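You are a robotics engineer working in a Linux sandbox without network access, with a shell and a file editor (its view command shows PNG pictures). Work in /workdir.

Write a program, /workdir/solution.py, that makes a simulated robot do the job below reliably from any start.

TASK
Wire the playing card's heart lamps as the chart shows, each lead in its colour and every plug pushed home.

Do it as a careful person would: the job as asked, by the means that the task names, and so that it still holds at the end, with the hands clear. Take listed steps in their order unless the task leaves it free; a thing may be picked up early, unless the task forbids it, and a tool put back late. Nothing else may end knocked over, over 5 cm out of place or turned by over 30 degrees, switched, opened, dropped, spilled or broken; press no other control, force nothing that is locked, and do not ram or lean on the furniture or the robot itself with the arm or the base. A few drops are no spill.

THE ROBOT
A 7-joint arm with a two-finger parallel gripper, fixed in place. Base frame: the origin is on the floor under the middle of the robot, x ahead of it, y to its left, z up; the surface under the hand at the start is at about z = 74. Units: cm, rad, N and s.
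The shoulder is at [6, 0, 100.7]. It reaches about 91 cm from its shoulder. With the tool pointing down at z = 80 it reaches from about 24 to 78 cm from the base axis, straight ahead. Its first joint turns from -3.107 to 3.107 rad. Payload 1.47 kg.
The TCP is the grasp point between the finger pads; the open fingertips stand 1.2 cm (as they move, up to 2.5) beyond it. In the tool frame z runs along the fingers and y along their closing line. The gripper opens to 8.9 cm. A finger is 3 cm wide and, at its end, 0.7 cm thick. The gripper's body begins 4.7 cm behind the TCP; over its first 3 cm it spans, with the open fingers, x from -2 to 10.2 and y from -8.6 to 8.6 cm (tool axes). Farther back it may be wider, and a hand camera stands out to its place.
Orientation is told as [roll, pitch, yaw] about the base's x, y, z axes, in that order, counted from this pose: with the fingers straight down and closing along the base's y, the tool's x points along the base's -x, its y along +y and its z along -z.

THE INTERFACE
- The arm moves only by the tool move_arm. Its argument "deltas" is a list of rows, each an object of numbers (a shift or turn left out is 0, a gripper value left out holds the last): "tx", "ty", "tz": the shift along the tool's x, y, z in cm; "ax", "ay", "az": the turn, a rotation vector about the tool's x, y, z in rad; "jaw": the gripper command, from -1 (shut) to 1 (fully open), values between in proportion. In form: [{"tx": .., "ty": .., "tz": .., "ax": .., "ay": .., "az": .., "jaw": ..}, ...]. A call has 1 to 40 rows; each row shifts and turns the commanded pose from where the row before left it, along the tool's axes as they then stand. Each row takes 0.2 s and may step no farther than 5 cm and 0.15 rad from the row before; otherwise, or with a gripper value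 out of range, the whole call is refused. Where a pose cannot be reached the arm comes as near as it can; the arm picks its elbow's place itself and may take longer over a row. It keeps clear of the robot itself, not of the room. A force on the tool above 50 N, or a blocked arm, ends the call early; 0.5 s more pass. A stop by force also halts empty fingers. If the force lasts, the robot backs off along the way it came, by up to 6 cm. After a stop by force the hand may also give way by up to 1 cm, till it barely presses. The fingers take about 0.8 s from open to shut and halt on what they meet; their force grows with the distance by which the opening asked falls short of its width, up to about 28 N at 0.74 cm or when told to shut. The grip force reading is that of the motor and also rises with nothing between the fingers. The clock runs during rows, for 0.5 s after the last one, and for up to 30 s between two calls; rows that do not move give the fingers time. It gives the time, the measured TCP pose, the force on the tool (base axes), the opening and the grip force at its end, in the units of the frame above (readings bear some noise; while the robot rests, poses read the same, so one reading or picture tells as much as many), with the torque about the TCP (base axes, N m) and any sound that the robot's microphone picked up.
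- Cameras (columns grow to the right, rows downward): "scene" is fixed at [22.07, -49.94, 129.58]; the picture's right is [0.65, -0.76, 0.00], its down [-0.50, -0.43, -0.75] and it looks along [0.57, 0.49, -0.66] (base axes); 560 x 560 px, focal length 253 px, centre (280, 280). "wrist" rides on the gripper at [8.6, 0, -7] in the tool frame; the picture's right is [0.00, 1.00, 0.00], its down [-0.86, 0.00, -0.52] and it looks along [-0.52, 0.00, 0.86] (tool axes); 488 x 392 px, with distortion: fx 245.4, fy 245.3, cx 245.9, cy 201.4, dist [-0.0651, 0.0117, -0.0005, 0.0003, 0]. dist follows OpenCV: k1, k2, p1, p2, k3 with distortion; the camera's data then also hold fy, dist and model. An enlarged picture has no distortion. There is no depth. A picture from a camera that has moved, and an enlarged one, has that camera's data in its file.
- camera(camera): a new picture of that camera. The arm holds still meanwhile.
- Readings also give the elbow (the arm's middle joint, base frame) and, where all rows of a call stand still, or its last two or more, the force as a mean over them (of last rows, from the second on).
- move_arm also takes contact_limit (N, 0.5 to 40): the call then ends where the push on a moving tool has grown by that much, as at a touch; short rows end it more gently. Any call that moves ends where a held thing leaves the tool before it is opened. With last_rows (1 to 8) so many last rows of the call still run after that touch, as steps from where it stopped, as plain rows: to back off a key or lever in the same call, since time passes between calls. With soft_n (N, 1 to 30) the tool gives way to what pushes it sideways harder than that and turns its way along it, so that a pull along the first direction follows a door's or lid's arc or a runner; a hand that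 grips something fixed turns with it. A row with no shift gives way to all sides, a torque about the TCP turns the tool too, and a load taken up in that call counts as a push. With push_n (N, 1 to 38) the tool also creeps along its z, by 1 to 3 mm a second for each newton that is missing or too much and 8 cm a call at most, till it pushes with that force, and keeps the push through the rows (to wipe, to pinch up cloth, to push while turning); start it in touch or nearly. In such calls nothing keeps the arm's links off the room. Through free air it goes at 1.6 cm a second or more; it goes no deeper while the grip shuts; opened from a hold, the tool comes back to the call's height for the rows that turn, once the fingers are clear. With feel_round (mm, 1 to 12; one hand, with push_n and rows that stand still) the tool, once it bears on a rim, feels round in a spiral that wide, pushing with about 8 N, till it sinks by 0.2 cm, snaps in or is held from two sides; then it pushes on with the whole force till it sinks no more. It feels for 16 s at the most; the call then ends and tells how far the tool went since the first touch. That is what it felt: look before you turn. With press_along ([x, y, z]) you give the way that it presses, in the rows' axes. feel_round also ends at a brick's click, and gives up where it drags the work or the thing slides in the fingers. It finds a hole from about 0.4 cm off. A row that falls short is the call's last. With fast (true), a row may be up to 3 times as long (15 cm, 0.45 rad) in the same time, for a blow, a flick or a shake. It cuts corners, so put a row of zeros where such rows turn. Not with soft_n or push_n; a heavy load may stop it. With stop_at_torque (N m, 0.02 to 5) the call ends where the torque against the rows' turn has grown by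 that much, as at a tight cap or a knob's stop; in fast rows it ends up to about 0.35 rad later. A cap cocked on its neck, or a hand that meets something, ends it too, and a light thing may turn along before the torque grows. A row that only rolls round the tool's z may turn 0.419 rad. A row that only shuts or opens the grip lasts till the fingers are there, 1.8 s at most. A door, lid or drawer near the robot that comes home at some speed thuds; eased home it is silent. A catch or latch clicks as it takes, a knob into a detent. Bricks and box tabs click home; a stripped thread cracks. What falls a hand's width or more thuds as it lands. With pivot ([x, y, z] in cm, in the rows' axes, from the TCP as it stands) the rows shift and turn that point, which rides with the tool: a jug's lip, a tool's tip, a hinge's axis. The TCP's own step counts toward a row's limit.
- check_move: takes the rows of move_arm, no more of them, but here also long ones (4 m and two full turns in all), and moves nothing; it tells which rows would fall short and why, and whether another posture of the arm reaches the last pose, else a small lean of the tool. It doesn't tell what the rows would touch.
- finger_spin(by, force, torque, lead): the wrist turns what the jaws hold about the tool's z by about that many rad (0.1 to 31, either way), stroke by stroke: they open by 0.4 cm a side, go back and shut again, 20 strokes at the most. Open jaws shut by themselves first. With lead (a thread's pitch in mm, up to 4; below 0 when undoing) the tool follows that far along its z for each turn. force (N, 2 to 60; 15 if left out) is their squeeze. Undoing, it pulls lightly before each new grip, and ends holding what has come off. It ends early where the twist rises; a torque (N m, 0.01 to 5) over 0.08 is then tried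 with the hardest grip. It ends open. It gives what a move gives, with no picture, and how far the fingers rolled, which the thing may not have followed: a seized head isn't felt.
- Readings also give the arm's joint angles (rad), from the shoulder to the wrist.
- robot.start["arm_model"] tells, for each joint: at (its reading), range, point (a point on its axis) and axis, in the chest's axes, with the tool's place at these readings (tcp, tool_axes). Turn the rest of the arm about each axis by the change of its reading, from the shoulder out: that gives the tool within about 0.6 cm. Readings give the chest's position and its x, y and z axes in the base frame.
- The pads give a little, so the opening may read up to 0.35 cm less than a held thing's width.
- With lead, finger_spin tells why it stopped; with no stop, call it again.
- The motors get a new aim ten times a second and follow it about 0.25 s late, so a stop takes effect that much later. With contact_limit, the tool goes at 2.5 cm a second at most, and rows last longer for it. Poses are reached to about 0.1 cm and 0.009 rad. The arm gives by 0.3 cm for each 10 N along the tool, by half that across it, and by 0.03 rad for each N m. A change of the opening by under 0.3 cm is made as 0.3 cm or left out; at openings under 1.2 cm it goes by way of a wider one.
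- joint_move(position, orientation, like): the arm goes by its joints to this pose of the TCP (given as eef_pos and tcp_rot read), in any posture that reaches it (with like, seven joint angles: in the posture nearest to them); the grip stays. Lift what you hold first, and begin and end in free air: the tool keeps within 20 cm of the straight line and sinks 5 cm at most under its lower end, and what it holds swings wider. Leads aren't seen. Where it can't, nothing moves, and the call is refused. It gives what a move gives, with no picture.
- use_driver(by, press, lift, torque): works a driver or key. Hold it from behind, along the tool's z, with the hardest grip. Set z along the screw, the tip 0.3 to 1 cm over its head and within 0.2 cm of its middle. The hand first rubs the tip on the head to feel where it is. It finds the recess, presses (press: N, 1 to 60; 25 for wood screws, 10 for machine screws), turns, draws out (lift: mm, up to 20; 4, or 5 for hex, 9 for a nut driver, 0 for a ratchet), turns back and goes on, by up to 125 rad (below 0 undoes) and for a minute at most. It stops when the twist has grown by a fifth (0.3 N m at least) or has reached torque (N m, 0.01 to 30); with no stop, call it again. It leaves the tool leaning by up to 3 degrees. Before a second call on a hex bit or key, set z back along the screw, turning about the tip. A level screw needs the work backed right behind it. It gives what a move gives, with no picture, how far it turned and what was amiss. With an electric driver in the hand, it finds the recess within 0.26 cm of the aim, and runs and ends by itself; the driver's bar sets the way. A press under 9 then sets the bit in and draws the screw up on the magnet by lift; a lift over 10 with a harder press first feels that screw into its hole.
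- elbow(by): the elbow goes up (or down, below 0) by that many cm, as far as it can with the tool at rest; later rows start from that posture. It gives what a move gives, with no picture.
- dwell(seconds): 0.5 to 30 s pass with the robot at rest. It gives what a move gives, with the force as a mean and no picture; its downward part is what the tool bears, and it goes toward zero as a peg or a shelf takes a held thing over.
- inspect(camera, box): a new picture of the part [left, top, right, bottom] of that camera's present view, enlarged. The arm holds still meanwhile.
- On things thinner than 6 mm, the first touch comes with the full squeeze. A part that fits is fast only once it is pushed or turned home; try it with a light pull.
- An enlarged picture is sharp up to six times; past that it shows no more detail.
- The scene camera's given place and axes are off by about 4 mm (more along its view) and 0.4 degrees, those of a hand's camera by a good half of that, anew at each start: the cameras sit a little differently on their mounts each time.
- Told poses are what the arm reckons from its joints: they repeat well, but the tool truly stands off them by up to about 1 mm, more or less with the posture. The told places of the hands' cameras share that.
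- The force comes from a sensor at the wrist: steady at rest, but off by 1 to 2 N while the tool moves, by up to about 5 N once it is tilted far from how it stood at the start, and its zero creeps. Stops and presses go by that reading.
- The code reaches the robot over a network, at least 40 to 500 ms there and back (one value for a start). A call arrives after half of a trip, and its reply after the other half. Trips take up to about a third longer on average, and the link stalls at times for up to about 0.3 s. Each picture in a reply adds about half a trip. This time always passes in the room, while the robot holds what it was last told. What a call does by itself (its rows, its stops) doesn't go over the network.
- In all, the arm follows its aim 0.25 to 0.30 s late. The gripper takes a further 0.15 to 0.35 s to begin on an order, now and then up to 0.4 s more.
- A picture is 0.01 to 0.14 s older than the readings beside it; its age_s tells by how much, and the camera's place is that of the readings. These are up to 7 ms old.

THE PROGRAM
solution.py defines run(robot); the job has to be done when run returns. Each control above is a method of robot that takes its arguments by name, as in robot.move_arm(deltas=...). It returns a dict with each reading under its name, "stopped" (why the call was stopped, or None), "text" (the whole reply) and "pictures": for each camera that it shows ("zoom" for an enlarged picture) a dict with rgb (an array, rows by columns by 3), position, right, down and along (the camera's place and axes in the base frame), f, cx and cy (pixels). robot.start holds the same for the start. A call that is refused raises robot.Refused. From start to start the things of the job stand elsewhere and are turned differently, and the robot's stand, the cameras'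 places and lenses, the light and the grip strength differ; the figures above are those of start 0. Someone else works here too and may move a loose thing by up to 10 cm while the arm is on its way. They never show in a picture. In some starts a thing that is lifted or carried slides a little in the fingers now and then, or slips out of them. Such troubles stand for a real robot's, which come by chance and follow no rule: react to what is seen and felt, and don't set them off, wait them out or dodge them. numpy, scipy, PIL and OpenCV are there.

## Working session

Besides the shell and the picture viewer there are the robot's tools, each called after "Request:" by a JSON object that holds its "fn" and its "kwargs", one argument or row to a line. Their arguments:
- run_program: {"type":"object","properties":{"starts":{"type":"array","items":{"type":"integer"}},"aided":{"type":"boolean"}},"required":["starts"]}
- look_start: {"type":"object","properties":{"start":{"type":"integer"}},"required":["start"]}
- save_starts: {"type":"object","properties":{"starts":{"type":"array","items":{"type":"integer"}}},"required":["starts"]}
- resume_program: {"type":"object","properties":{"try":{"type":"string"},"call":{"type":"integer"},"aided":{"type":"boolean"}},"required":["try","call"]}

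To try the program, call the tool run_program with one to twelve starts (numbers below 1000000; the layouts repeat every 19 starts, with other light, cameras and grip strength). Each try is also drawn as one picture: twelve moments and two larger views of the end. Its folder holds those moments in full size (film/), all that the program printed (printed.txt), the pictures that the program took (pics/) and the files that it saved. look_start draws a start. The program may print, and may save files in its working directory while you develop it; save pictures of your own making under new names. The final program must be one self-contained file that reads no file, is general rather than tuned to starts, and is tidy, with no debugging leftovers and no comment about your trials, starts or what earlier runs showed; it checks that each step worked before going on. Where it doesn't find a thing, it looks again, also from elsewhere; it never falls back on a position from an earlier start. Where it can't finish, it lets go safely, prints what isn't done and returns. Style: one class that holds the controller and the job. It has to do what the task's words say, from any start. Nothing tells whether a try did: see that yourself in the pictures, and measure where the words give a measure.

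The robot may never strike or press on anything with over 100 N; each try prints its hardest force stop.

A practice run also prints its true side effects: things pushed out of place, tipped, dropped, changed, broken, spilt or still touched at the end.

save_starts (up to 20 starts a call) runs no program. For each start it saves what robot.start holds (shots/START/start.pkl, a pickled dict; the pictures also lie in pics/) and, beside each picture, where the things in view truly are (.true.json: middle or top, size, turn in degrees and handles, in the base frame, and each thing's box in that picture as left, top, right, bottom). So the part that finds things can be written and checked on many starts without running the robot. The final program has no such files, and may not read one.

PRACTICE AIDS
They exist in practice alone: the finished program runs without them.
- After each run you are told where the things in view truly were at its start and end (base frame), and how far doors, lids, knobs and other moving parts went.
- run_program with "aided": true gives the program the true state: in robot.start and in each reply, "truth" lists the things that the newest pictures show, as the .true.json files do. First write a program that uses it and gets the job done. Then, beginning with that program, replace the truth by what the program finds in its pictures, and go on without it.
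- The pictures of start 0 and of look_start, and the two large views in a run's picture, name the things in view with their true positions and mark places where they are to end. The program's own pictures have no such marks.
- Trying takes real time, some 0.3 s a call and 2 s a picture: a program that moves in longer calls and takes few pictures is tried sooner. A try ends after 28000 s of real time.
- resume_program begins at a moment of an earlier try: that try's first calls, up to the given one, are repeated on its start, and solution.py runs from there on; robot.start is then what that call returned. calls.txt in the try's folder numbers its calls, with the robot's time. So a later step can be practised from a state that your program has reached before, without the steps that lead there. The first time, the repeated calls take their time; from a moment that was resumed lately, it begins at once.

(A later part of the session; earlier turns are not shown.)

```bash
cd /workdir && cat src/e_pick.py
```

```text
    # ------------------------------------------------------------------ picking up

    def body_fit(self, picture, image, centre, axis, gap):
        """How well plug bodies at rows of places fit the picture: by sides and by front."""
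        view = self.unit(centre - picture.eye)
        side = self.unit(np.cross(axis, view))
        up = np.cross(axis, side)
        up *= -np.sign((up * view).sum(-1, keepdims=True) * (axis * view).sum(-1, keepdims=True))
        ahead = self.unit(axis - view * (axis * view).sum(-1, keepdims=True))
        centre, axis, side, up, ahead = (v[:, None] for v in (centre, axis, side, up, ahead))
        along, sign = self.grid(np.linspace(-1.25, 1.25, 9), [-1, 1]).T[:, :, None]
        flanks = centre + along * axis + sign * side * self.RADIUS
        angle = np.linspace(-1, 1, 9)[:, None]
        rim = (centre + axis * self.BODY / 2
               + 0.97 * self.RADIUS * (np.sin(angle) * side + np.cos(angle) * up))
        outward = self.unit(np.cos(angle) * ahead + 0.5 * np.sin(angle) * side)
        return (self.contrast(picture, image, flanks, gap * sign * side).mean(-1),
                self.contrast(picture, image, rim, gap * outward).mean(-1))

    def plug_score(self, pictures, plug, gap):
        """A score for rows of (x, y, z, yaw, rise) by the plug's outline in the pictures."""
        images = [self.soften(picture, self.chroma(picture, plug.colour), 0.6 * gap, plug.pos)
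                  for picture in pictures]

        def score(poses):
            axis = self.heading(poses[:, 3], poses[:, 4])
            fits = [self.body_fit(picture, image, poses[:, :3], axis, gap)
                    for picture, image in zip(pictures, images)]
            return np.mean([0.6 * sides + 0.4 * front for sides, front in fits], 0)
        return score

    def fit_plug(self, pictures, plug):
        """The plug's pose in the room from two close pictures, and how well it fits."""
        slack = np.arange(-1.2, 1.21, 0.2)
        trials = self.grid(slack, slack, [0.6, 1.2, 2, 3, 4.2], [-0.15, 0, 0.15], [0])
        centres = self.on_level(self.map.eye, plug.pos, self.table + trials[:, 2])
        poses = np.c_[centres[:, :2] + trials[:, :2], centres[:, 2], plug.yaw + trials[:, 3],
                      trials[:, 4]]
        coarse, fine = (self.plug_score(pictures, plug, gap) for gap in (0.25, 0.09))
        pose = poses[(coarse(poses) - 0.03 * np.hypot(trials[:, 0], trials[:, 1])).argmax()]
        pose, _ = self.polish(coarse, pose, [0.1, 0.1, 0.3, 0.05, 0.15])
        return self.polish(fine, pose, [0.05, 0.05, 0.1, 0.02, 0.05])

    def grasp_pose(self, centre, yaw, roll=0.0):
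        """The tool's pose for a plug there, with the fingertips level with its underside."""
        rot = self.attitude(yaw, 0.0, roll)
        return centre - rot @ [-self.AHEAD, 0, self.FINGER - self.RADIUS], rot

    def locate(self, plug, near):
        """Look at a plug from two places above it; tells whether it lies flat."""
        pos, rot = self.grasp_pose(plug.pos, plug.yaw)
        inward = -np.sign(rot[:, 1] @ (pos - self.shoulder)) * rot[:, 1]
        views = [(pos + 11 * self.UP + aside * inward, rot, winding)
                 for winding in (near, 0.0) for aside in (8, -8)]
        self.grip(2.2)
        self.swing(*next((view for view in views if self.posture(*view) is not None), views[0]))
        pictures = [self.shoot_at(plug.pos, 3.2)]
        self.swing(pos + 8 * self.UP, rot, near)
        pictures.append(self.shoot_at(plug.pos, 3.2))
        pose, fit = self.fit_plug(pictures, plug)
        if fit < 0.45:
            raise self.Failed('the plug is not where it was')
        plug.pos, plug.yaw, plug.rise = pose[:3], pose[3], pose[4]
        lying = self.table + self.RADIUS + self.CARD_TOP * (self.off_card(plug.pos) < 0)
        flat = plug.pos[2] < lying + 0.9
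        if flat:
            plug.pos, plug.rise = self.on_level(pictures[1].eye, plug.pos, lying), 0.0
        return flat

    def check_below(self, plug):
        """Look once more at the plug, from just over it, and follow a small shift."""
        score = self.plug_score([self.shoot_at(plug.pos, 3.5)], plug, 0.09)
        slack = np.arange(-0.5, 0.51, 0.05)

        def flat(shifts):
            return score(np.r_[plug.pos, plug.yaw, plug.rise] + np.pad(shifts, ((0, 0), (0, 3))))

        shifts = self.grid(slack, slack)
        shift, fit = self.polish(flat, shifts[flat(shifts).argmax()], [0.03, 0.03])
        if fit < 0.3:
            raise self.Failed('the plug is not where it was')
        plug.pos = plug.pos + np.r_[shift, 0]

    def straddle(self, plug, near):
        """Set the open fingers down on both sides of a plug, with its pin ahead of them.

        Tells whether it lies flat and how far short of its underside the fingertips stopped.
        """
        self.tried.append(plug.pos)
        flat = self.locate(plug, near)
        pos, rot = self.grasp_pose(plug.pos, plug.yaw)
        self.approach(pos + 1.7 * self.UP, rot)
        self.check_below(plug)
        pos, rot = self.grasp_pose(plug.pos, plug.yaw)
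        self.approach(pos + 1.4 * self.UP, rot)
        self.touch(-self.UP, 1.8, 1.4)
        return flat, self.pos[2] - pos[2]

    def shove(self, plug, near):
        """Draw a plug away from the card's edge, where no finger gets down beside it."""
        self.straddle(plug, near)
        x, y = self.to_card(plug.pos)
        inner = self.from_card(np.clip(x, self.CARD_X[0] + 1.5, self.CARD_X[1] - 1.5),
                               np.clip(y, 1.5 - self.CARD_Y, self.CARD_Y - 1.5))
        away = self.unit((plug.pos - inner) * [1, 1, 0])
        self.grip(0)
        self.move(self.aimed + 3.5 * away + 0.2 * self.UP, step=0.5, limit=5)
        self.let_go()

    def pick(self, plug, near):
        """Take a plug by its body; tells whether the grip is square enough for plugging in."""
        flat, short = self.straddle(plug, near)
        if short > 0.45:
            raise self.Failed('the fingers landed on something')
        self.grip(0)
        if not 0.95 < self.opening < 1.35:
            raise self.Failed('the fingers did not close on a plug')
        self.held = Item(colour=plug.colour, centre=self.rot.T @ (plug.pos - self.pos) * [1, 0, 1],
                         rise=None, tip=None, roll=0.0, end=plug)
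        self.held.centre = self.find_rim(self.shoot_held())
        self.lift(6.5)
        self.check_hold()
        self.tried.pop()
        return flat and abs(short) < 0.17

    def shoot_held(self):
        return self.shoot_at(self.pos + self.rot @ (self.held.centre - [2.6, 0, 0]), 5)

    def find_rim(self, picture):
        """The held plug's middle in the tool's axes, by its front rim, if it lies level and at
        the depth at which it was taken."""
        held = self.held
        image = self.soften(picture, self.chroma(picture, held.colour), 0.03, self.pos)

        def score(shifts):
            centres = self.pos + (held.centre + np.pad(shifts, ((0, 0), (0, 1)))) @ self.rot.T
            axes = np.tile(-self.rot[:, 0], (len(shifts), 1))
            sides, front = self.body_fit(picture, image, centres, axes, 0.05)
            return 0.2 * sides + front

        shifts = self.grid(np.arange(-1.2, 1.21, 0.04), np.arange(-0.24, 0.25, 0.04))
        shift, fit = self.polish(score, shifts[score(shifts).argmax()], [0.02, 0.02])
        if fit < 0.3:
            raise self.Failed('the plug is not seen in the fingers')
        return held.centre + np.r_[shift, 0]

    def check_hold(self):
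        """Make sure that the plug still sits well in the fingers, and measure how it sits."""
        held = self.held
        if self.opening < 0.9:
            self.held = None
            raise self.Failed('the plug slipped out')
        picture = self.shoot_held()
        centre = self.find_rim(picture)
        moved, held.centre = abs(centre - held.centre).max(), centre
        if held.tip is None or moved > 0.04:
            self.find_pin(picture)
        if moved > 0.4 or centre[0] > -0.2 or abs(held.rise) > 0.2:
            raise self.Failed('the plug sits askew in the fingers')
        return picture

    # ------------------------------------------------------------------ carrying

    def wound(self, pos, rot, start=None):
        """The last joint's angle, elbow upright, after a carry to a pose by the short turn."""
        at, axes, near = start or (self.pos, self.rot, self.joints[6])
        return (self.wrist_angle(at, axes, near) + self.bearing(pos) - self.bearing(at)
                - self.wrap(self.yaw_of(rot) - self.yaw_of(axes)))

    def carry(self, pos, rot):
        """Carry the plug through the air, stopping if its cable pulls."""
        for _ in range(3):
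            start = self.pos
            if self.move(pos, rot, step=2.0, limit=5):
                self.ease_wrist()
                if np.linalg.norm(self.pos - pos) > 1 or np.trace(self.rot.T @ rot) < 2.99:
                    raise self.Failed('the carry fell short')
                return
            if self.opening < 0.9 or np.linalg.norm(self.pos - start) < 1.5:
                break
        raise self.Failed('the carry was stopped')

    def in_bounds(self, points):
        """How far points lie inside the part of the table that leads may be laid on."""
        x, y = self.to_card(points)
        return np.min([points[..., 0] - 25, self.radius(points) - 26, 54 - abs(y)], 0)

    def in_lanes(self, points):
        """How far points lie inside the strip before the sockets that has to stay free."""
        x, y = self.to_card(points)
        return np.minimum(x + 13, self.CARD_Y - abs(y))

    def set_down(self, name, anchor):
        """Lay the held plug on bare table, turned so that it is easy to bring to a socket."""
        spots = self.grid(np.arange(28, 70), np.arange(-55, 56), [self.table + self.RADIUS])
        room = np.minimum(self.on_map(self.room(self.held.end), spots), self.off_card(spots) - 1.5)
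        cost = (0.1 * np.linalg.norm(spots - self.socket(name), axis=1) - 2 * np.minimum(room, 4.5)
                + np.maximum(self.in_lanes(spots), 0) + np.maximum(self.radius(spots) - 60, 0)
                + np.maximum(3 - self.in_bounds(spots), 0) * 3)
        if anchor:
            cost += np.maximum(np.linalg.norm(spots - self.socket(anchor), axis=1) - 30, 0) * 2
        spots, side = spots[np.argsort(cost)[:12]], -np.sign(self.bearing(self.socket(name)))
        choices = [(spot, self.bearing(spot) + side * turn)
                   for turn in (0.3, 0.1, -0.3) for spot in spots]
        for spot, yaw in choices + [(spot, self.yaw_of(self.rot)) for spot in spots]:
            pos, rot = self.grasp_pose(spot, yaw)
            if self.feasible(pos, rot, self.wound(pos, rot), 6.5):
                self.lift(6.5)
                self.carry(pos + 6.5 * self.UP, rot)
                break
        self.let_go()

    def let_go(self, back=None):
        """Lower what the fingers hold till it rests, open them and rise.

        Over a module the fingers stay clear of its lamp or button. They first draw back a
        little the given way, out of the bend that a towed cable makes round them.
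        """
        drop = self.pos[2] - self.FINGER - self.table
        if drop > 2.5 and self.off_modules(self.pos) < 2.2:
            self.move(self.aimed - max(drop - 5.5, 0) * self.UP, step=0.4, limit=4)
        elif drop < 1 or self.move(self.aimed - (drop - 0.8) * self.UP, step=0.4, limit=4):
            self.touch(-self.UP, 1.2, 0.0)
        self.grip(2.2)
        self.held = None
        if back is not None:
            self.move(self.aimed + 0.8 * self.unit(back * [1, 1, 0]) + 0.2 * self.UP, limit=5)
        self.lift(11)

    # ------------------------------------------------------------------ dragging

    def footprint(self, centre, yaw, width):
        """Points along the outer faces of fingers set down there, open by width."""
        spine = centre + np.outer(np.linspace(-1.5, 1.5, 7), self.heading(yaw))
        half = (width / 2 + 0.7) * self.heading(yaw + np.pi / 2)
        return np.stack([spine + half, spine - half])

    def finger_room(self, room, centre, yaw, width):
        """The room from fingers set down there to leads, modules and the card's side brackets."""
        outline = self.footprint(centre, yaw, width)
        x, y = self.to_card(outline)
        bracket = np.maximum(abs(x - 20) - 1, abs(y) - self.CARD_Y - 2.2)
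        return min(self.on_map(room, outline.mean(0)).min() - width / 2 - 0.7,
                   bracket.min() - 0.4, self.off_modules(outline).min() - 0.7)

    def edge_room(self, centre, yaw, width):
        """The room from fingers set down there to the card's edge, unless they are on the card."""
        if self.off_card(centre) < -0.5:
            return np.inf
        return self.off_card(self.footprint(centre, yaw, width)).min() - 0.4

    def at_edge(self, plug):
        return self.edge_room(plug.pos - self.AHEAD * self.heading(plug.yaw), plug.yaw, 2.2) < 0

    def plug_room(self, plug, room):
        """Like finger_room, for the grip on a plug; its own lead counts where it comes back."""
        centre = plug.pos - self.AHEAD * self.heading(plug.yaw)
        own = np.linalg.norm(plug.course[10:] - centre[:2], axis=1).min(initial=9) - 2.3
        mate = np.linalg.norm(plug.mate.pos - centre) - 2.5 if plug.mate else 9
        reach = self.REACH - self.radius(centre)
        return min(self.finger_room(room, centre, plug.yaw, 2.0), own, mate, reach)

    def failures_near(self, point):
        return sum(np.linalg.norm(point[:2] - place[:2]) < 1.5 for place in self.tried)

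    def cable_pose(self, point, yaw, lean):
        """The tool's pose for a cable there, with the fingertips' lowest part on the table."""
        rot = self.attitude(yaw, -lean)
        corner = -1.5 if lean else 0.0
        return np.r_[point[:2], self.table] - rot @ [corner, 0, self.FINGER], rot

    def cable_grips(self, plug, room):
        """Places on a plug's cable that the fingers can take, each with its cost."""
        course, grips = plug.course, []
        cover = ndimage.maximum_filter(self.map.cover[plug.colour], 3)
        for index in range(5, len(course) - 5, 2):
            point = np.r_[course[index], self.table]
            chord = course[index + 3] - course[index - 3]
            chord *= -np.sign(chord @ (point - self.shoulder)[:2])
            yaw = np.arctan2(chord[1], chord[0])
            ways = self.heading([yaw, yaw + np.pi / 2])[:, :2]
            along, across = abs(ways @ (course - point[:2]).T)
            own = np.maximum(along - 1.5, abs(across - 1.33) - 0.38).min() - 0.35
            edge = self.edge_room(point, yaw, 1.8)
            free = min(self.finger_room(room, point, yaw, 1.8), own, edge)
            hopeless = edge < -0.5 or self.on_map(cover, point[None])[0] < 0.4
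            cost = (12 * max(0.4 - free, 0) + 6 * self.failures_near(point)
                    + 3 * (self.off_card(point) < 0) + 40 * hopeless)
            for lean in np.arange(0, 0.8, 0.15):
                pos, rot = self.cable_pose(point, yaw, lean)
                if self.radius(point) < self.REACH + 24 * lean and self.feasible(pos, rot, 0, 9):
                    grips.append(Item(point=point, yaw=yaw, lean=lean, length=index / 2,
                                      cost=cost + 8 * lean))
                    break
        return grips

    @staticmethod
    def towed(place, grip, shifts):
        """Where a thing at place ends when it is towed on a rod from grip by rows of shifts."""
        rod = place[:2] - grip[:2]
        length, way = np.linalg.norm(rod), np.arctan2(-shifts[:, 1], -shifts[:, 0])
        angle = np.arctan2(rod[1], rod[0]) - way
        decay = np.exp(-np.linalg.norm(shifts, axis=1) / length)
        angle = way + 2 * np.arctan(np.tan(angle / 2) * decay)
        return grip + shifts + length * np.c_[np.cos(angle), np.sin(angle), 0 * angle]

    def plan_drag(self, plug, socket, hoist):
        """Where to take a plug's cable and how to shift it so that the plug comes to lie free.

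        The other plug of a loose lead is towed along, unless the two have to be parted.
        """
        room, mate, plans = self.room(plug), plug.mate, []
        ways = self.grid(np.arange(-np.pi, np.pi, 0.15), np.arange(6, 40, 2))
        shifts = self.heading(ways[:, 0]) * ways[:, 1:]
        loose = mate and not mate.socket
        part = loose and (hoist or np.linalg.norm(mate.pos - plug.pos) < 3
                          and self.radius(mate.pos) < self.REACH - 3)
        ends = [plug, mate] if loose and not part else [plug]
        free, left = self.room() if part else room, self.heading(plug.yaw + np.pi / 2)
        for grip in self.cable_grips(plug, room):
            goal, rest = grip.point + shifts, self.CABLE - grip.length
            grip.over = hoist * min(grip.length + 8, 22) * self.UP
            grip.trail = hoist * 0.8 * (plug.pos - grip.point) * [1, 1, 0]
            cost = (grip.cost + 0.06 * ways[:, 1] + 3 * np.maximum(-self.in_bounds(goal), 0)
                    + np.maximum(self.in_lanes(goal), 0) + np.maximum(self.radius(goal) - 62, 0))
            if part:
                crossing = shifts @ left * np.sign((mate.pos - plug.pos) @ left)
                cost += 0.5 * grip.length + 0.7 * np.maximum(crossing, 0)
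            elif loose:
                overhang = 21 - plug.course[:, 0].min() - shifts[:, 0]
                cost += 0.1 * abs(grip.length - rest) + np.maximum(overhang, 0)
            elif mate:
                boot = self.socket(mate.socket) - (self.BODY + self.BOOT) * self.heading(mate.yaw)
                spans = np.stack([goal, goal + grip.over + grip.trail]) - boot
                taut = np.linalg.norm(spans, axis=-1).max(0) + self.BIGHT - rest
                cost += 3 * np.maximum(taut, 0) + 0.15 * grip.length
            if hoist:
                places = [plug.pos + shifts]
                cost += np.maximum(1 - self.off_card(goal), 0)
            else:
                places = [self.towed(end.pos, grip.point, shifts) for end in ends]
                pull = np.mean([self.unit(grip.point - end.pos) for end in ends], 0)
                cost += (2 if part else 5) * (1 - shifts @ pull / ways[:, 1])
                for share in (0.25, 0.5, 0.75, 1):
                    cost += np.maximum(1 - self.off_card(grip.point + share * shifts), 0) / 2
            cost += np.mean([self.lying_cost(place, goal, free, socket) for place in places], 0)
            plans.append((cost.min(), grip, shifts[cost.argmin()]))
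        if not plans:
            raise self.Failed('the lead is out of reach')
        return min(plans, key=lambda plan: plan[0])[1:]

    def lying_cost(self, places, grips, room, socket):
        """How unfit rows of places are for a plug whose cable runs there from grips."""
        free = np.minimum(self.on_map(room, places), self.off_card(places) - 1)
        legs = np.array([self.on_map(room, grips + share * (places - grips))
                         for share in (0, 0.25, 0.5, 0.75)])
        return (2.5 * np.maximum(4 - free, 0) + 1.5 * np.maximum(self.radius(places) - 64, 0)
                + np.maximum(self.in_lanes(places), 0) + 0.4 * np.maximum(2 - legs, 0).sum(0)
                + 3 * np.maximum(1 - self.in_bounds(places), 0)
                + 0.04 * np.linalg.norm(places - self.socket(socket), axis=1))

    def find_cable(self, picture, grip, colour):
        """The cable's place and heading near a planned grip, from a close picture."""
        image = self.soften(picture, self.chroma(picture, colour), 0.08, grip.point)
        trials = self.grid(np.arange(-1.2, 1.21, 0.05), np.arange(-0.3, 0.31, 0.05))
        centres = (grip.point + 0.2 * self.UP + trials[:, :1] * self.heading(grip.yaw + np.pi / 2))
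        yaws = grip.yaw + trials[:, 1]
        spine = centres[:, None] + np.linspace(-1, 1, 9)[:, None] * self.heading(yaws)[:, None]
        across = 0.3 * self.heading(yaws + np.pi / 2)[:, None]
        fit = np.mean([self.contrast(picture, image, spine + way, way).mean(-1)
                       for way in (across, -across)], 0)
        best = (fit - 0.1 * abs(trials[:, 0])).argmax()
        if fit[best] < 0.5:
            raise self.Failed('the cable is not where it was')
        grip.point, grip.yaw = centres[best] - 0.2 * self.UP, yaws[best]

    def take_cable(self, grip, colour):
        """Close the fingers on a cable, looking twice on the way down."""
        self.tried.append(grip.point)
        self.grip(1.9)
        pos, rot = self.cable_pose(grip.point, grip.yaw, grip.lean)
        self.swing(pos + 9 * self.UP, rot)
        for height in (1.5, 1.1):
            self.find_cable(self.shoot_at(grip.point, 3), grip, colour)
            pos, rot = self.cable_pose(grip.point, grip.yaw, grip.lean)
            self.approach(pos + height * self.UP, rot)
        self.touch(-self.UP, 1.6, 1.1)
        self.grip(0)
        if not 0.1 < self.opening < 0.6:
            raise self.Failed('the fingers did not close on a cable')

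    def drag(self, plug, socket, hoist):
        """Tow a lead by its cable till its plug lies free and within reach.

        A hoisted plug leaves the table on the way, so that other leads slide off it.
        """
        grip, shift = self.plan_drag(plug, socket, hoist)
        self.take_cable(grip, plug.colour)
        if hoist:
            path = [grip.over, grip.over + grip.trail + shift, 1.6 * self.UP + shift]
            if plug.mate and plug.mate.socket:
                del path[0]             # straight up, the cable might pull on the seated plug
        else:
            passed = grip.point + np.outer(np.linspace(0, 1, 12), shift)
            over = (5.5 if self.off_modules(passed).min() < 2.5 else 1.6) * self.UP
            path = [over, over + shift]
        start, unloaded = self.aimed, np.array(self.reply['force'])
        arrived = all(self.move(start + point, step=1.5, limit=5) for point in path)
        if not arrived or np.linalg.norm((self.reply['force'] - unloaded)[:2]) > 2:
            self.move(self.pos + 0.3 * (start - self.pos) * [1, 1, 0])      # slacken the cable
        elif self.opening > 0.1:
            self.tried.pop()
        self.let_go(path[-2] - path[-1])
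```

```bash
cd /workdir && cat src/b_arm.py && cat ed.py && cat dev.py
```

```text
    # ------------------------------------------------------------------ arm

    def note(self, reply):
        self.reply = reply
        self.pos = np.array(reply['eef_pos'], float)
        self.rot = Rotation.from_euler('xyz', reply['tcp_rot']).as_matrix() @ self.attitude(0)
        self.joints = np.array(reply['joint angles'], float)
        self.opening = reply['opening']
        self.snapped |= 'snap' in reply['text']
        return reply

    def forward(self, joints):
        """Tool place, tool axes and Jacobian at these joint angles."""
        turn, shift, points, axes = np.eye(3), np.zeros(3), [], []
        for point, axis, angle in zip(self.arm.points, self.arm.axes, joints - self.arm.at):
            points.append(turn @ point + shift)
            axes.append(turn @ axis)
            step = cv2.Rodrigues(axes[-1] * angle)[0]
            turn, shift = step @ turn, step @ (shift - points[-1]) + points[-1]
        pos = turn @ self.arm.tcp + shift
        jacobian = np.vstack([np.cross(axes, pos - np.array(points)).T, 30 * np.array(axes).T])
        return pos, turn @ self.arm.tool, jacobian

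    def inverse(self, pos, rot, joints, fixed):
        """Joint angles for a pose, with one joint left as it is; None if there are none."""
        joints, free = np.array(joints, float), np.arange(7) != fixed
        for _ in range(40):
            at, axes, jacobian = self.forward(joints)
            error = np.r_[pos - at, 30 * Rotation.from_matrix(rot @ axes.T).as_rotvec()]
            if np.linalg.norm(error) < 0.02:
                return joints
            jacobian = jacobian[:, free]
            step = jacobian.T @ np.linalg.solve(jacobian @ jacobian.T + 0.5 * np.eye(6), error)
            joints[free] += step * min(1, 0.3 / abs(step).max())
        return None

    def wrist_angle(self, pos, rot, near=0.0):
        """The last joint's angle for a pose with the elbow upright: the value nearest to near."""
        return near + self.wrap(np.pi + self.bearing(pos) - self.yaw_of(rot) - near)

    def posture(self, pos, rot, near=0.0):
        """Joint angles for a pose, with the wrist wound as near to near as the pose allows.

        The elbow swings out as far as keeps the last joint off its stop. Gives None where
        that is not enough or the pose is out of reach.
        """
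        guess = [self.bearing(pos), 0.4, 0, 1.5, 0, 1.2, self.wrist_angle(pos, rot, near)]
        joints = self.inverse(pos, rot, guess, 2)
        if joints is None or abs(joints[6]) > self.WRIST_LIMIT + 0.65:
            return None
        while joints is not None and abs(joints[6]) > self.WRIST_LIMIT + 1e-6:
            joints[6] = np.sign(joints[6]) * max(self.WRIST_LIMIT, abs(joints[6]) - 0.08)
            joints = self.inverse(pos, rot, joints, 6)
        if joints is None or joints[3] < 0.35:
            return None
        inside = (joints > self.arm.range[:, 0] + 0.05) & (joints < self.arm.range[:, 1] - 0.05)
        return joints if inside.all() else None

    def feasible(self, pos, rot, near, height):
        """Whether the wrist can be wound so at a pose and up to that height over it."""
        return all(self.posture(pos + rise * self.UP, rot, near) is not None
                   for rise in (0, height))

    def swing(self, pos, rot, near=0.0):
        """Go through free air by the joints, by way of a halfway posture if need be."""
        joints = self.posture(pos, rot, near)
        if joints is None:
            raise self.Failed('a pose is out of reach')
        for share in (1, 0.5, 1, 0.5, 1):
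            target = self.joints + share * (joints - self.joints)
            place, axes = pos, rot
            if share < 1:
                place, axes, _ = self.forward(target)
                place[2] = max(place[2], pos[2], self.pos[2]) + 2
            angles = Rotation.from_matrix(axes @ self.attitude(0)).as_euler('xyz')
            try:
                self.note(self.robot.joint_move(position=place.tolist(), like=target.tolist(),
                                                orientation=angles.tolist()))
            except self.robot.Refused:
                continue
            self.aimed = self.pos
            if self.reply['stopped']:
                break
            if np.linalg.norm(self.pos - pos) < 1 and share == 1:
                return
        raise self.Failed('a move fell short')

    def move(self, pos, rot=None, step=4.0, limit=None):
        """Go in a straight line, step cm a row; tells whether the move ran to its end."""
        rot = self.rot if rot is None else rot
        shift, turn = pos - self.aimed, Rotation.from_matrix(self.rot.T @ rot).as_rotvec()
        count = int(max(np.linalg.norm(shift) / step, np.linalg.norm(turn) / 0.12)) + 1
        rows = []
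        for row in range(count):
            axes = self.rot @ Rotation.from_rotvec(turn * row / count).as_matrix()
            values = np.r_[axes.T @ shift, turn] / count
            rows.append(dict(zip(('tx', 'ty', 'tz', 'ax', 'ay', 'az'), values.tolist())))
        guard = {} if limit is None else {'contact_limit': float(limit)}
        for first in range(0, len(rows), 40):
            if self.note(self.robot.move_arm(deltas=rows[first:first + 40], **guard))['stopped']:
                self.aimed = self.pos
                return False
        self.aimed = pos + 0.4 * (self.pos - pos)
        return True

    def ease_wrist(self):
        """Let the elbow swing out farther till the last joint is off its stop."""
        for _ in range(3):
            if abs(self.joints[6]) < self.WRIST_LIMIT + 0.03:
                return
            self.note(self.robot.elbow(by=-2.0))

    def approach(self, pos, rot, limit=5):
        """Go to a near pose, where nothing should be in the way."""
        for _ in range(2):
            if self.move(pos, rot, step=0.5, limit=limit):
                return
        raise self.Failed('something is in the way')

    def touch(self, way, distance, expected=np.inf):
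        """Creep along way till the tool bears on something; tells whether it does.

        A stop short of the expected distance counts only if a second try ends there too.
        """
        start, rot = self.pos, self.rot
        goal = self.aimed + way * distance
        while not self.move(goal, rot, step=0.13, limit=2.5):
            gone = (self.pos - start) @ way
            if gone > expected - 0.15:
                return True
            expected, last = np.inf, gone
            if self.move(goal, rot, step=0.13, limit=2.5):
                break
            if (self.pos - start) @ way < last + 0.08:
                return True
        return False

    def lift(self, height):
        """Go straight up till the fingertips are that high over the table.

        An empty hand that is held back gives way, so that a loop of cable slides off its finger.
        """
        limit = 8 if self.held else 5
        for _ in range(5):
            rise = self.table + self.FINGER + height - self.pos[2]
            if rise < 0.3:
                return
            if self.move(self.aimed + rise * self.UP, step=1.5, limit=limit) or self.held:
                return
            if np.linalg.norm(self.reply['force']) > 2.5:
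                self.give_way()

    def give_way(self):
        """Follow the level pull of a cable; a faint pull is taken to come from the card."""
        if self.card is not None:
            middle = self.from_card(8, 0, self.pos[2] - self.table)
            pull = self.reply['force'] + 1.5 * self.unit(middle - self.pos)
            self.move(self.aimed + 4 * self.unit(pull * [1, 1, 0]), step=1.0, limit=5)

    def grip(self, width):
        if abs(width - self.opening) > 0.15:
            self.note(self.robot.move_arm(deltas=[{'jaw': width / 4.45 - 1}]))

    def shut_empty(self):
        """Rise and shut the fingers, shedding a cable that has stayed between them."""
        for height in (11, 11, 14, 17):
            self.lift(height)
            self.grip(0)
            if self.opening < 0.1:
                return
            self.grip(3.0)
            self.give_way()

import re
A,B,C,D,E,F,G=['/workdir/src/'+n+'.py' for n in 'a_head b_arm c_cam d_leads e_pick f_insert g_job'.split()]
def sub(f,a,b):
    s=open(f).read(); assert s.count(a)==1,(f,s.count(a),a); open(f,'w').write(s.replace(a,b))
def method(f,name,new):
    """replace a whole method (with decorator) by new text ('' deletes)"""
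    s=open(f).read()
    m=re.search(r'(    @staticmethod\n)?    def '+name+r'\(.*?(?=^    def |^    @static|^    # ---|^def |\Z)',s,re.S|re.M); assert m,name
    new=new.strip('\n'); new=new+'\n\n' if new else ''
    open(f,'w').write(s[:m.start()]+new+s[m.end():])

# ---- development wrapper ----
import pickle,time,traceback
_plain=run
def run(robot):
    L=open('log.txt','w'); W=CardWirer; st=dict(n=0,depth=0,pics=[])
    def log(*a): L.write(' '.join(str(x) for x in a)+'\n'); L.flush()
    def fmt(v):
        if isinstance(v,np.ndarray): return '<rot %.2f %.2f>'%(W.yaw_of(v),np.arcsin(-v[2,0])) if v.shape==(3,3) else (str(np.round(v,2).tolist()) if v.size<9 else '<arr>')
        if isinstance(v,(float,np.floating)): return '%.3f'%v
        if isinstance(v,Item):
            if hasattr(v,'rgb'): return '<pic %s>'%getattr(v,'n','')
            return '{'+' '.join(k+'='+(fmt(x) if k not in('mate','end') else (fmt(x.pos) if x else 'None')) for k,x in vars(v).items() if k not in('course',))+'}'
        if isinstance(v,(list,tuple)): return '('+','.join(fmt(x) for x in v)+')'
        if callable(v): return '<f>'
        return str(v)
    def wrap(name,state=False,enter=False):
        f=getattr(W,name)
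        def g(s,*a,**k):
            ind='  '*st['depth']
            if enter: log('%.0f'%s.reply['clock'],ind+'>'+name,*[fmt(x) for x in a]); st['depth']+=1
            try: r=f(s,*a,**k)
            except W.Failed as e: log('%.0f'%s.reply['clock'],ind+'!'+name,e); raise
            finally: st['depth']-=enter
            if not enter or r is not None:
                log('%.0f'%s.reply['clock'],ind+name,*([] if enter else [fmt(x) for x in a]+[f'{x}={fmt(y)}' for x,y in k.items()]),'->',fmt(r),
                    *(['@',fmt(s.pos),'F',fmt(np.array(s.reply['force'])),'o',s.opening,'j',fmt(s.joints[[2,6]]),str(s.reply['stopped'] or '')[:50],'SNAP' if 'snap' in s.reply['text'] else '','#%d'%st['n']] if state else []))
            if name in('find_pin',): log('   held',fmt(s.held))
            return r
        setattr(W,name,g)
    for n in 'shove find_card calibrate connect search pick drag set_down deliver insert recover push_home let_go find_socket stand_out reseat check_plug'.split(): wrap(n,enter=True)
    for n in 'move swing grip touch press'.split(): wrap(n,state=True)
    for n in DEV_PLAIN: wrap(n)
    sh=W.shoot
    def shoot(s,box):
        p=sh(s,box); p.n=len(st['pics']); st['pics'].append(1)
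        pickle.dump(dict(f=p.f,centre=p.centre,eye=p.eye,axes=p.axes,pos=s.pos,rot=s.rot,white=s.white,table=s.table,card=s.card,seated=dict(s.seated),held=None if s.held is None else {k:v for k,v in vars(s.held).items() if k!='end'},jpg=cv2.imencode('.png',p.rgb.astype(np.uint8))[1]),PK); PK.flush()
        return p
    PK=open('shots.pkl','wb'); W.shoot=shoot
    class Count:
        Refused=robot.Refused; start=robot.start
        def __getattr__(s,n):
            def f(**k): st['n']+=1; return getattr(robot,n)(**k)
            return f
    dm=W.draw_map
    def draw_map(s,pics): log('   map from pics',[p.n for p in pics]); return dm(s,pics)
    W.draw_map=draw_map
    t=time.time()
    try: DEV_MAIN(Count())
    finally: log('real %.0f s'%(time.time()-t))
DEV_PLAIN='match_card fit_fingers find_leads choose route fit_plug find_rim find_pin find_ring plan_drag find_cable plug_room depth locate'.split()
DEV_MAIN=_plain
```

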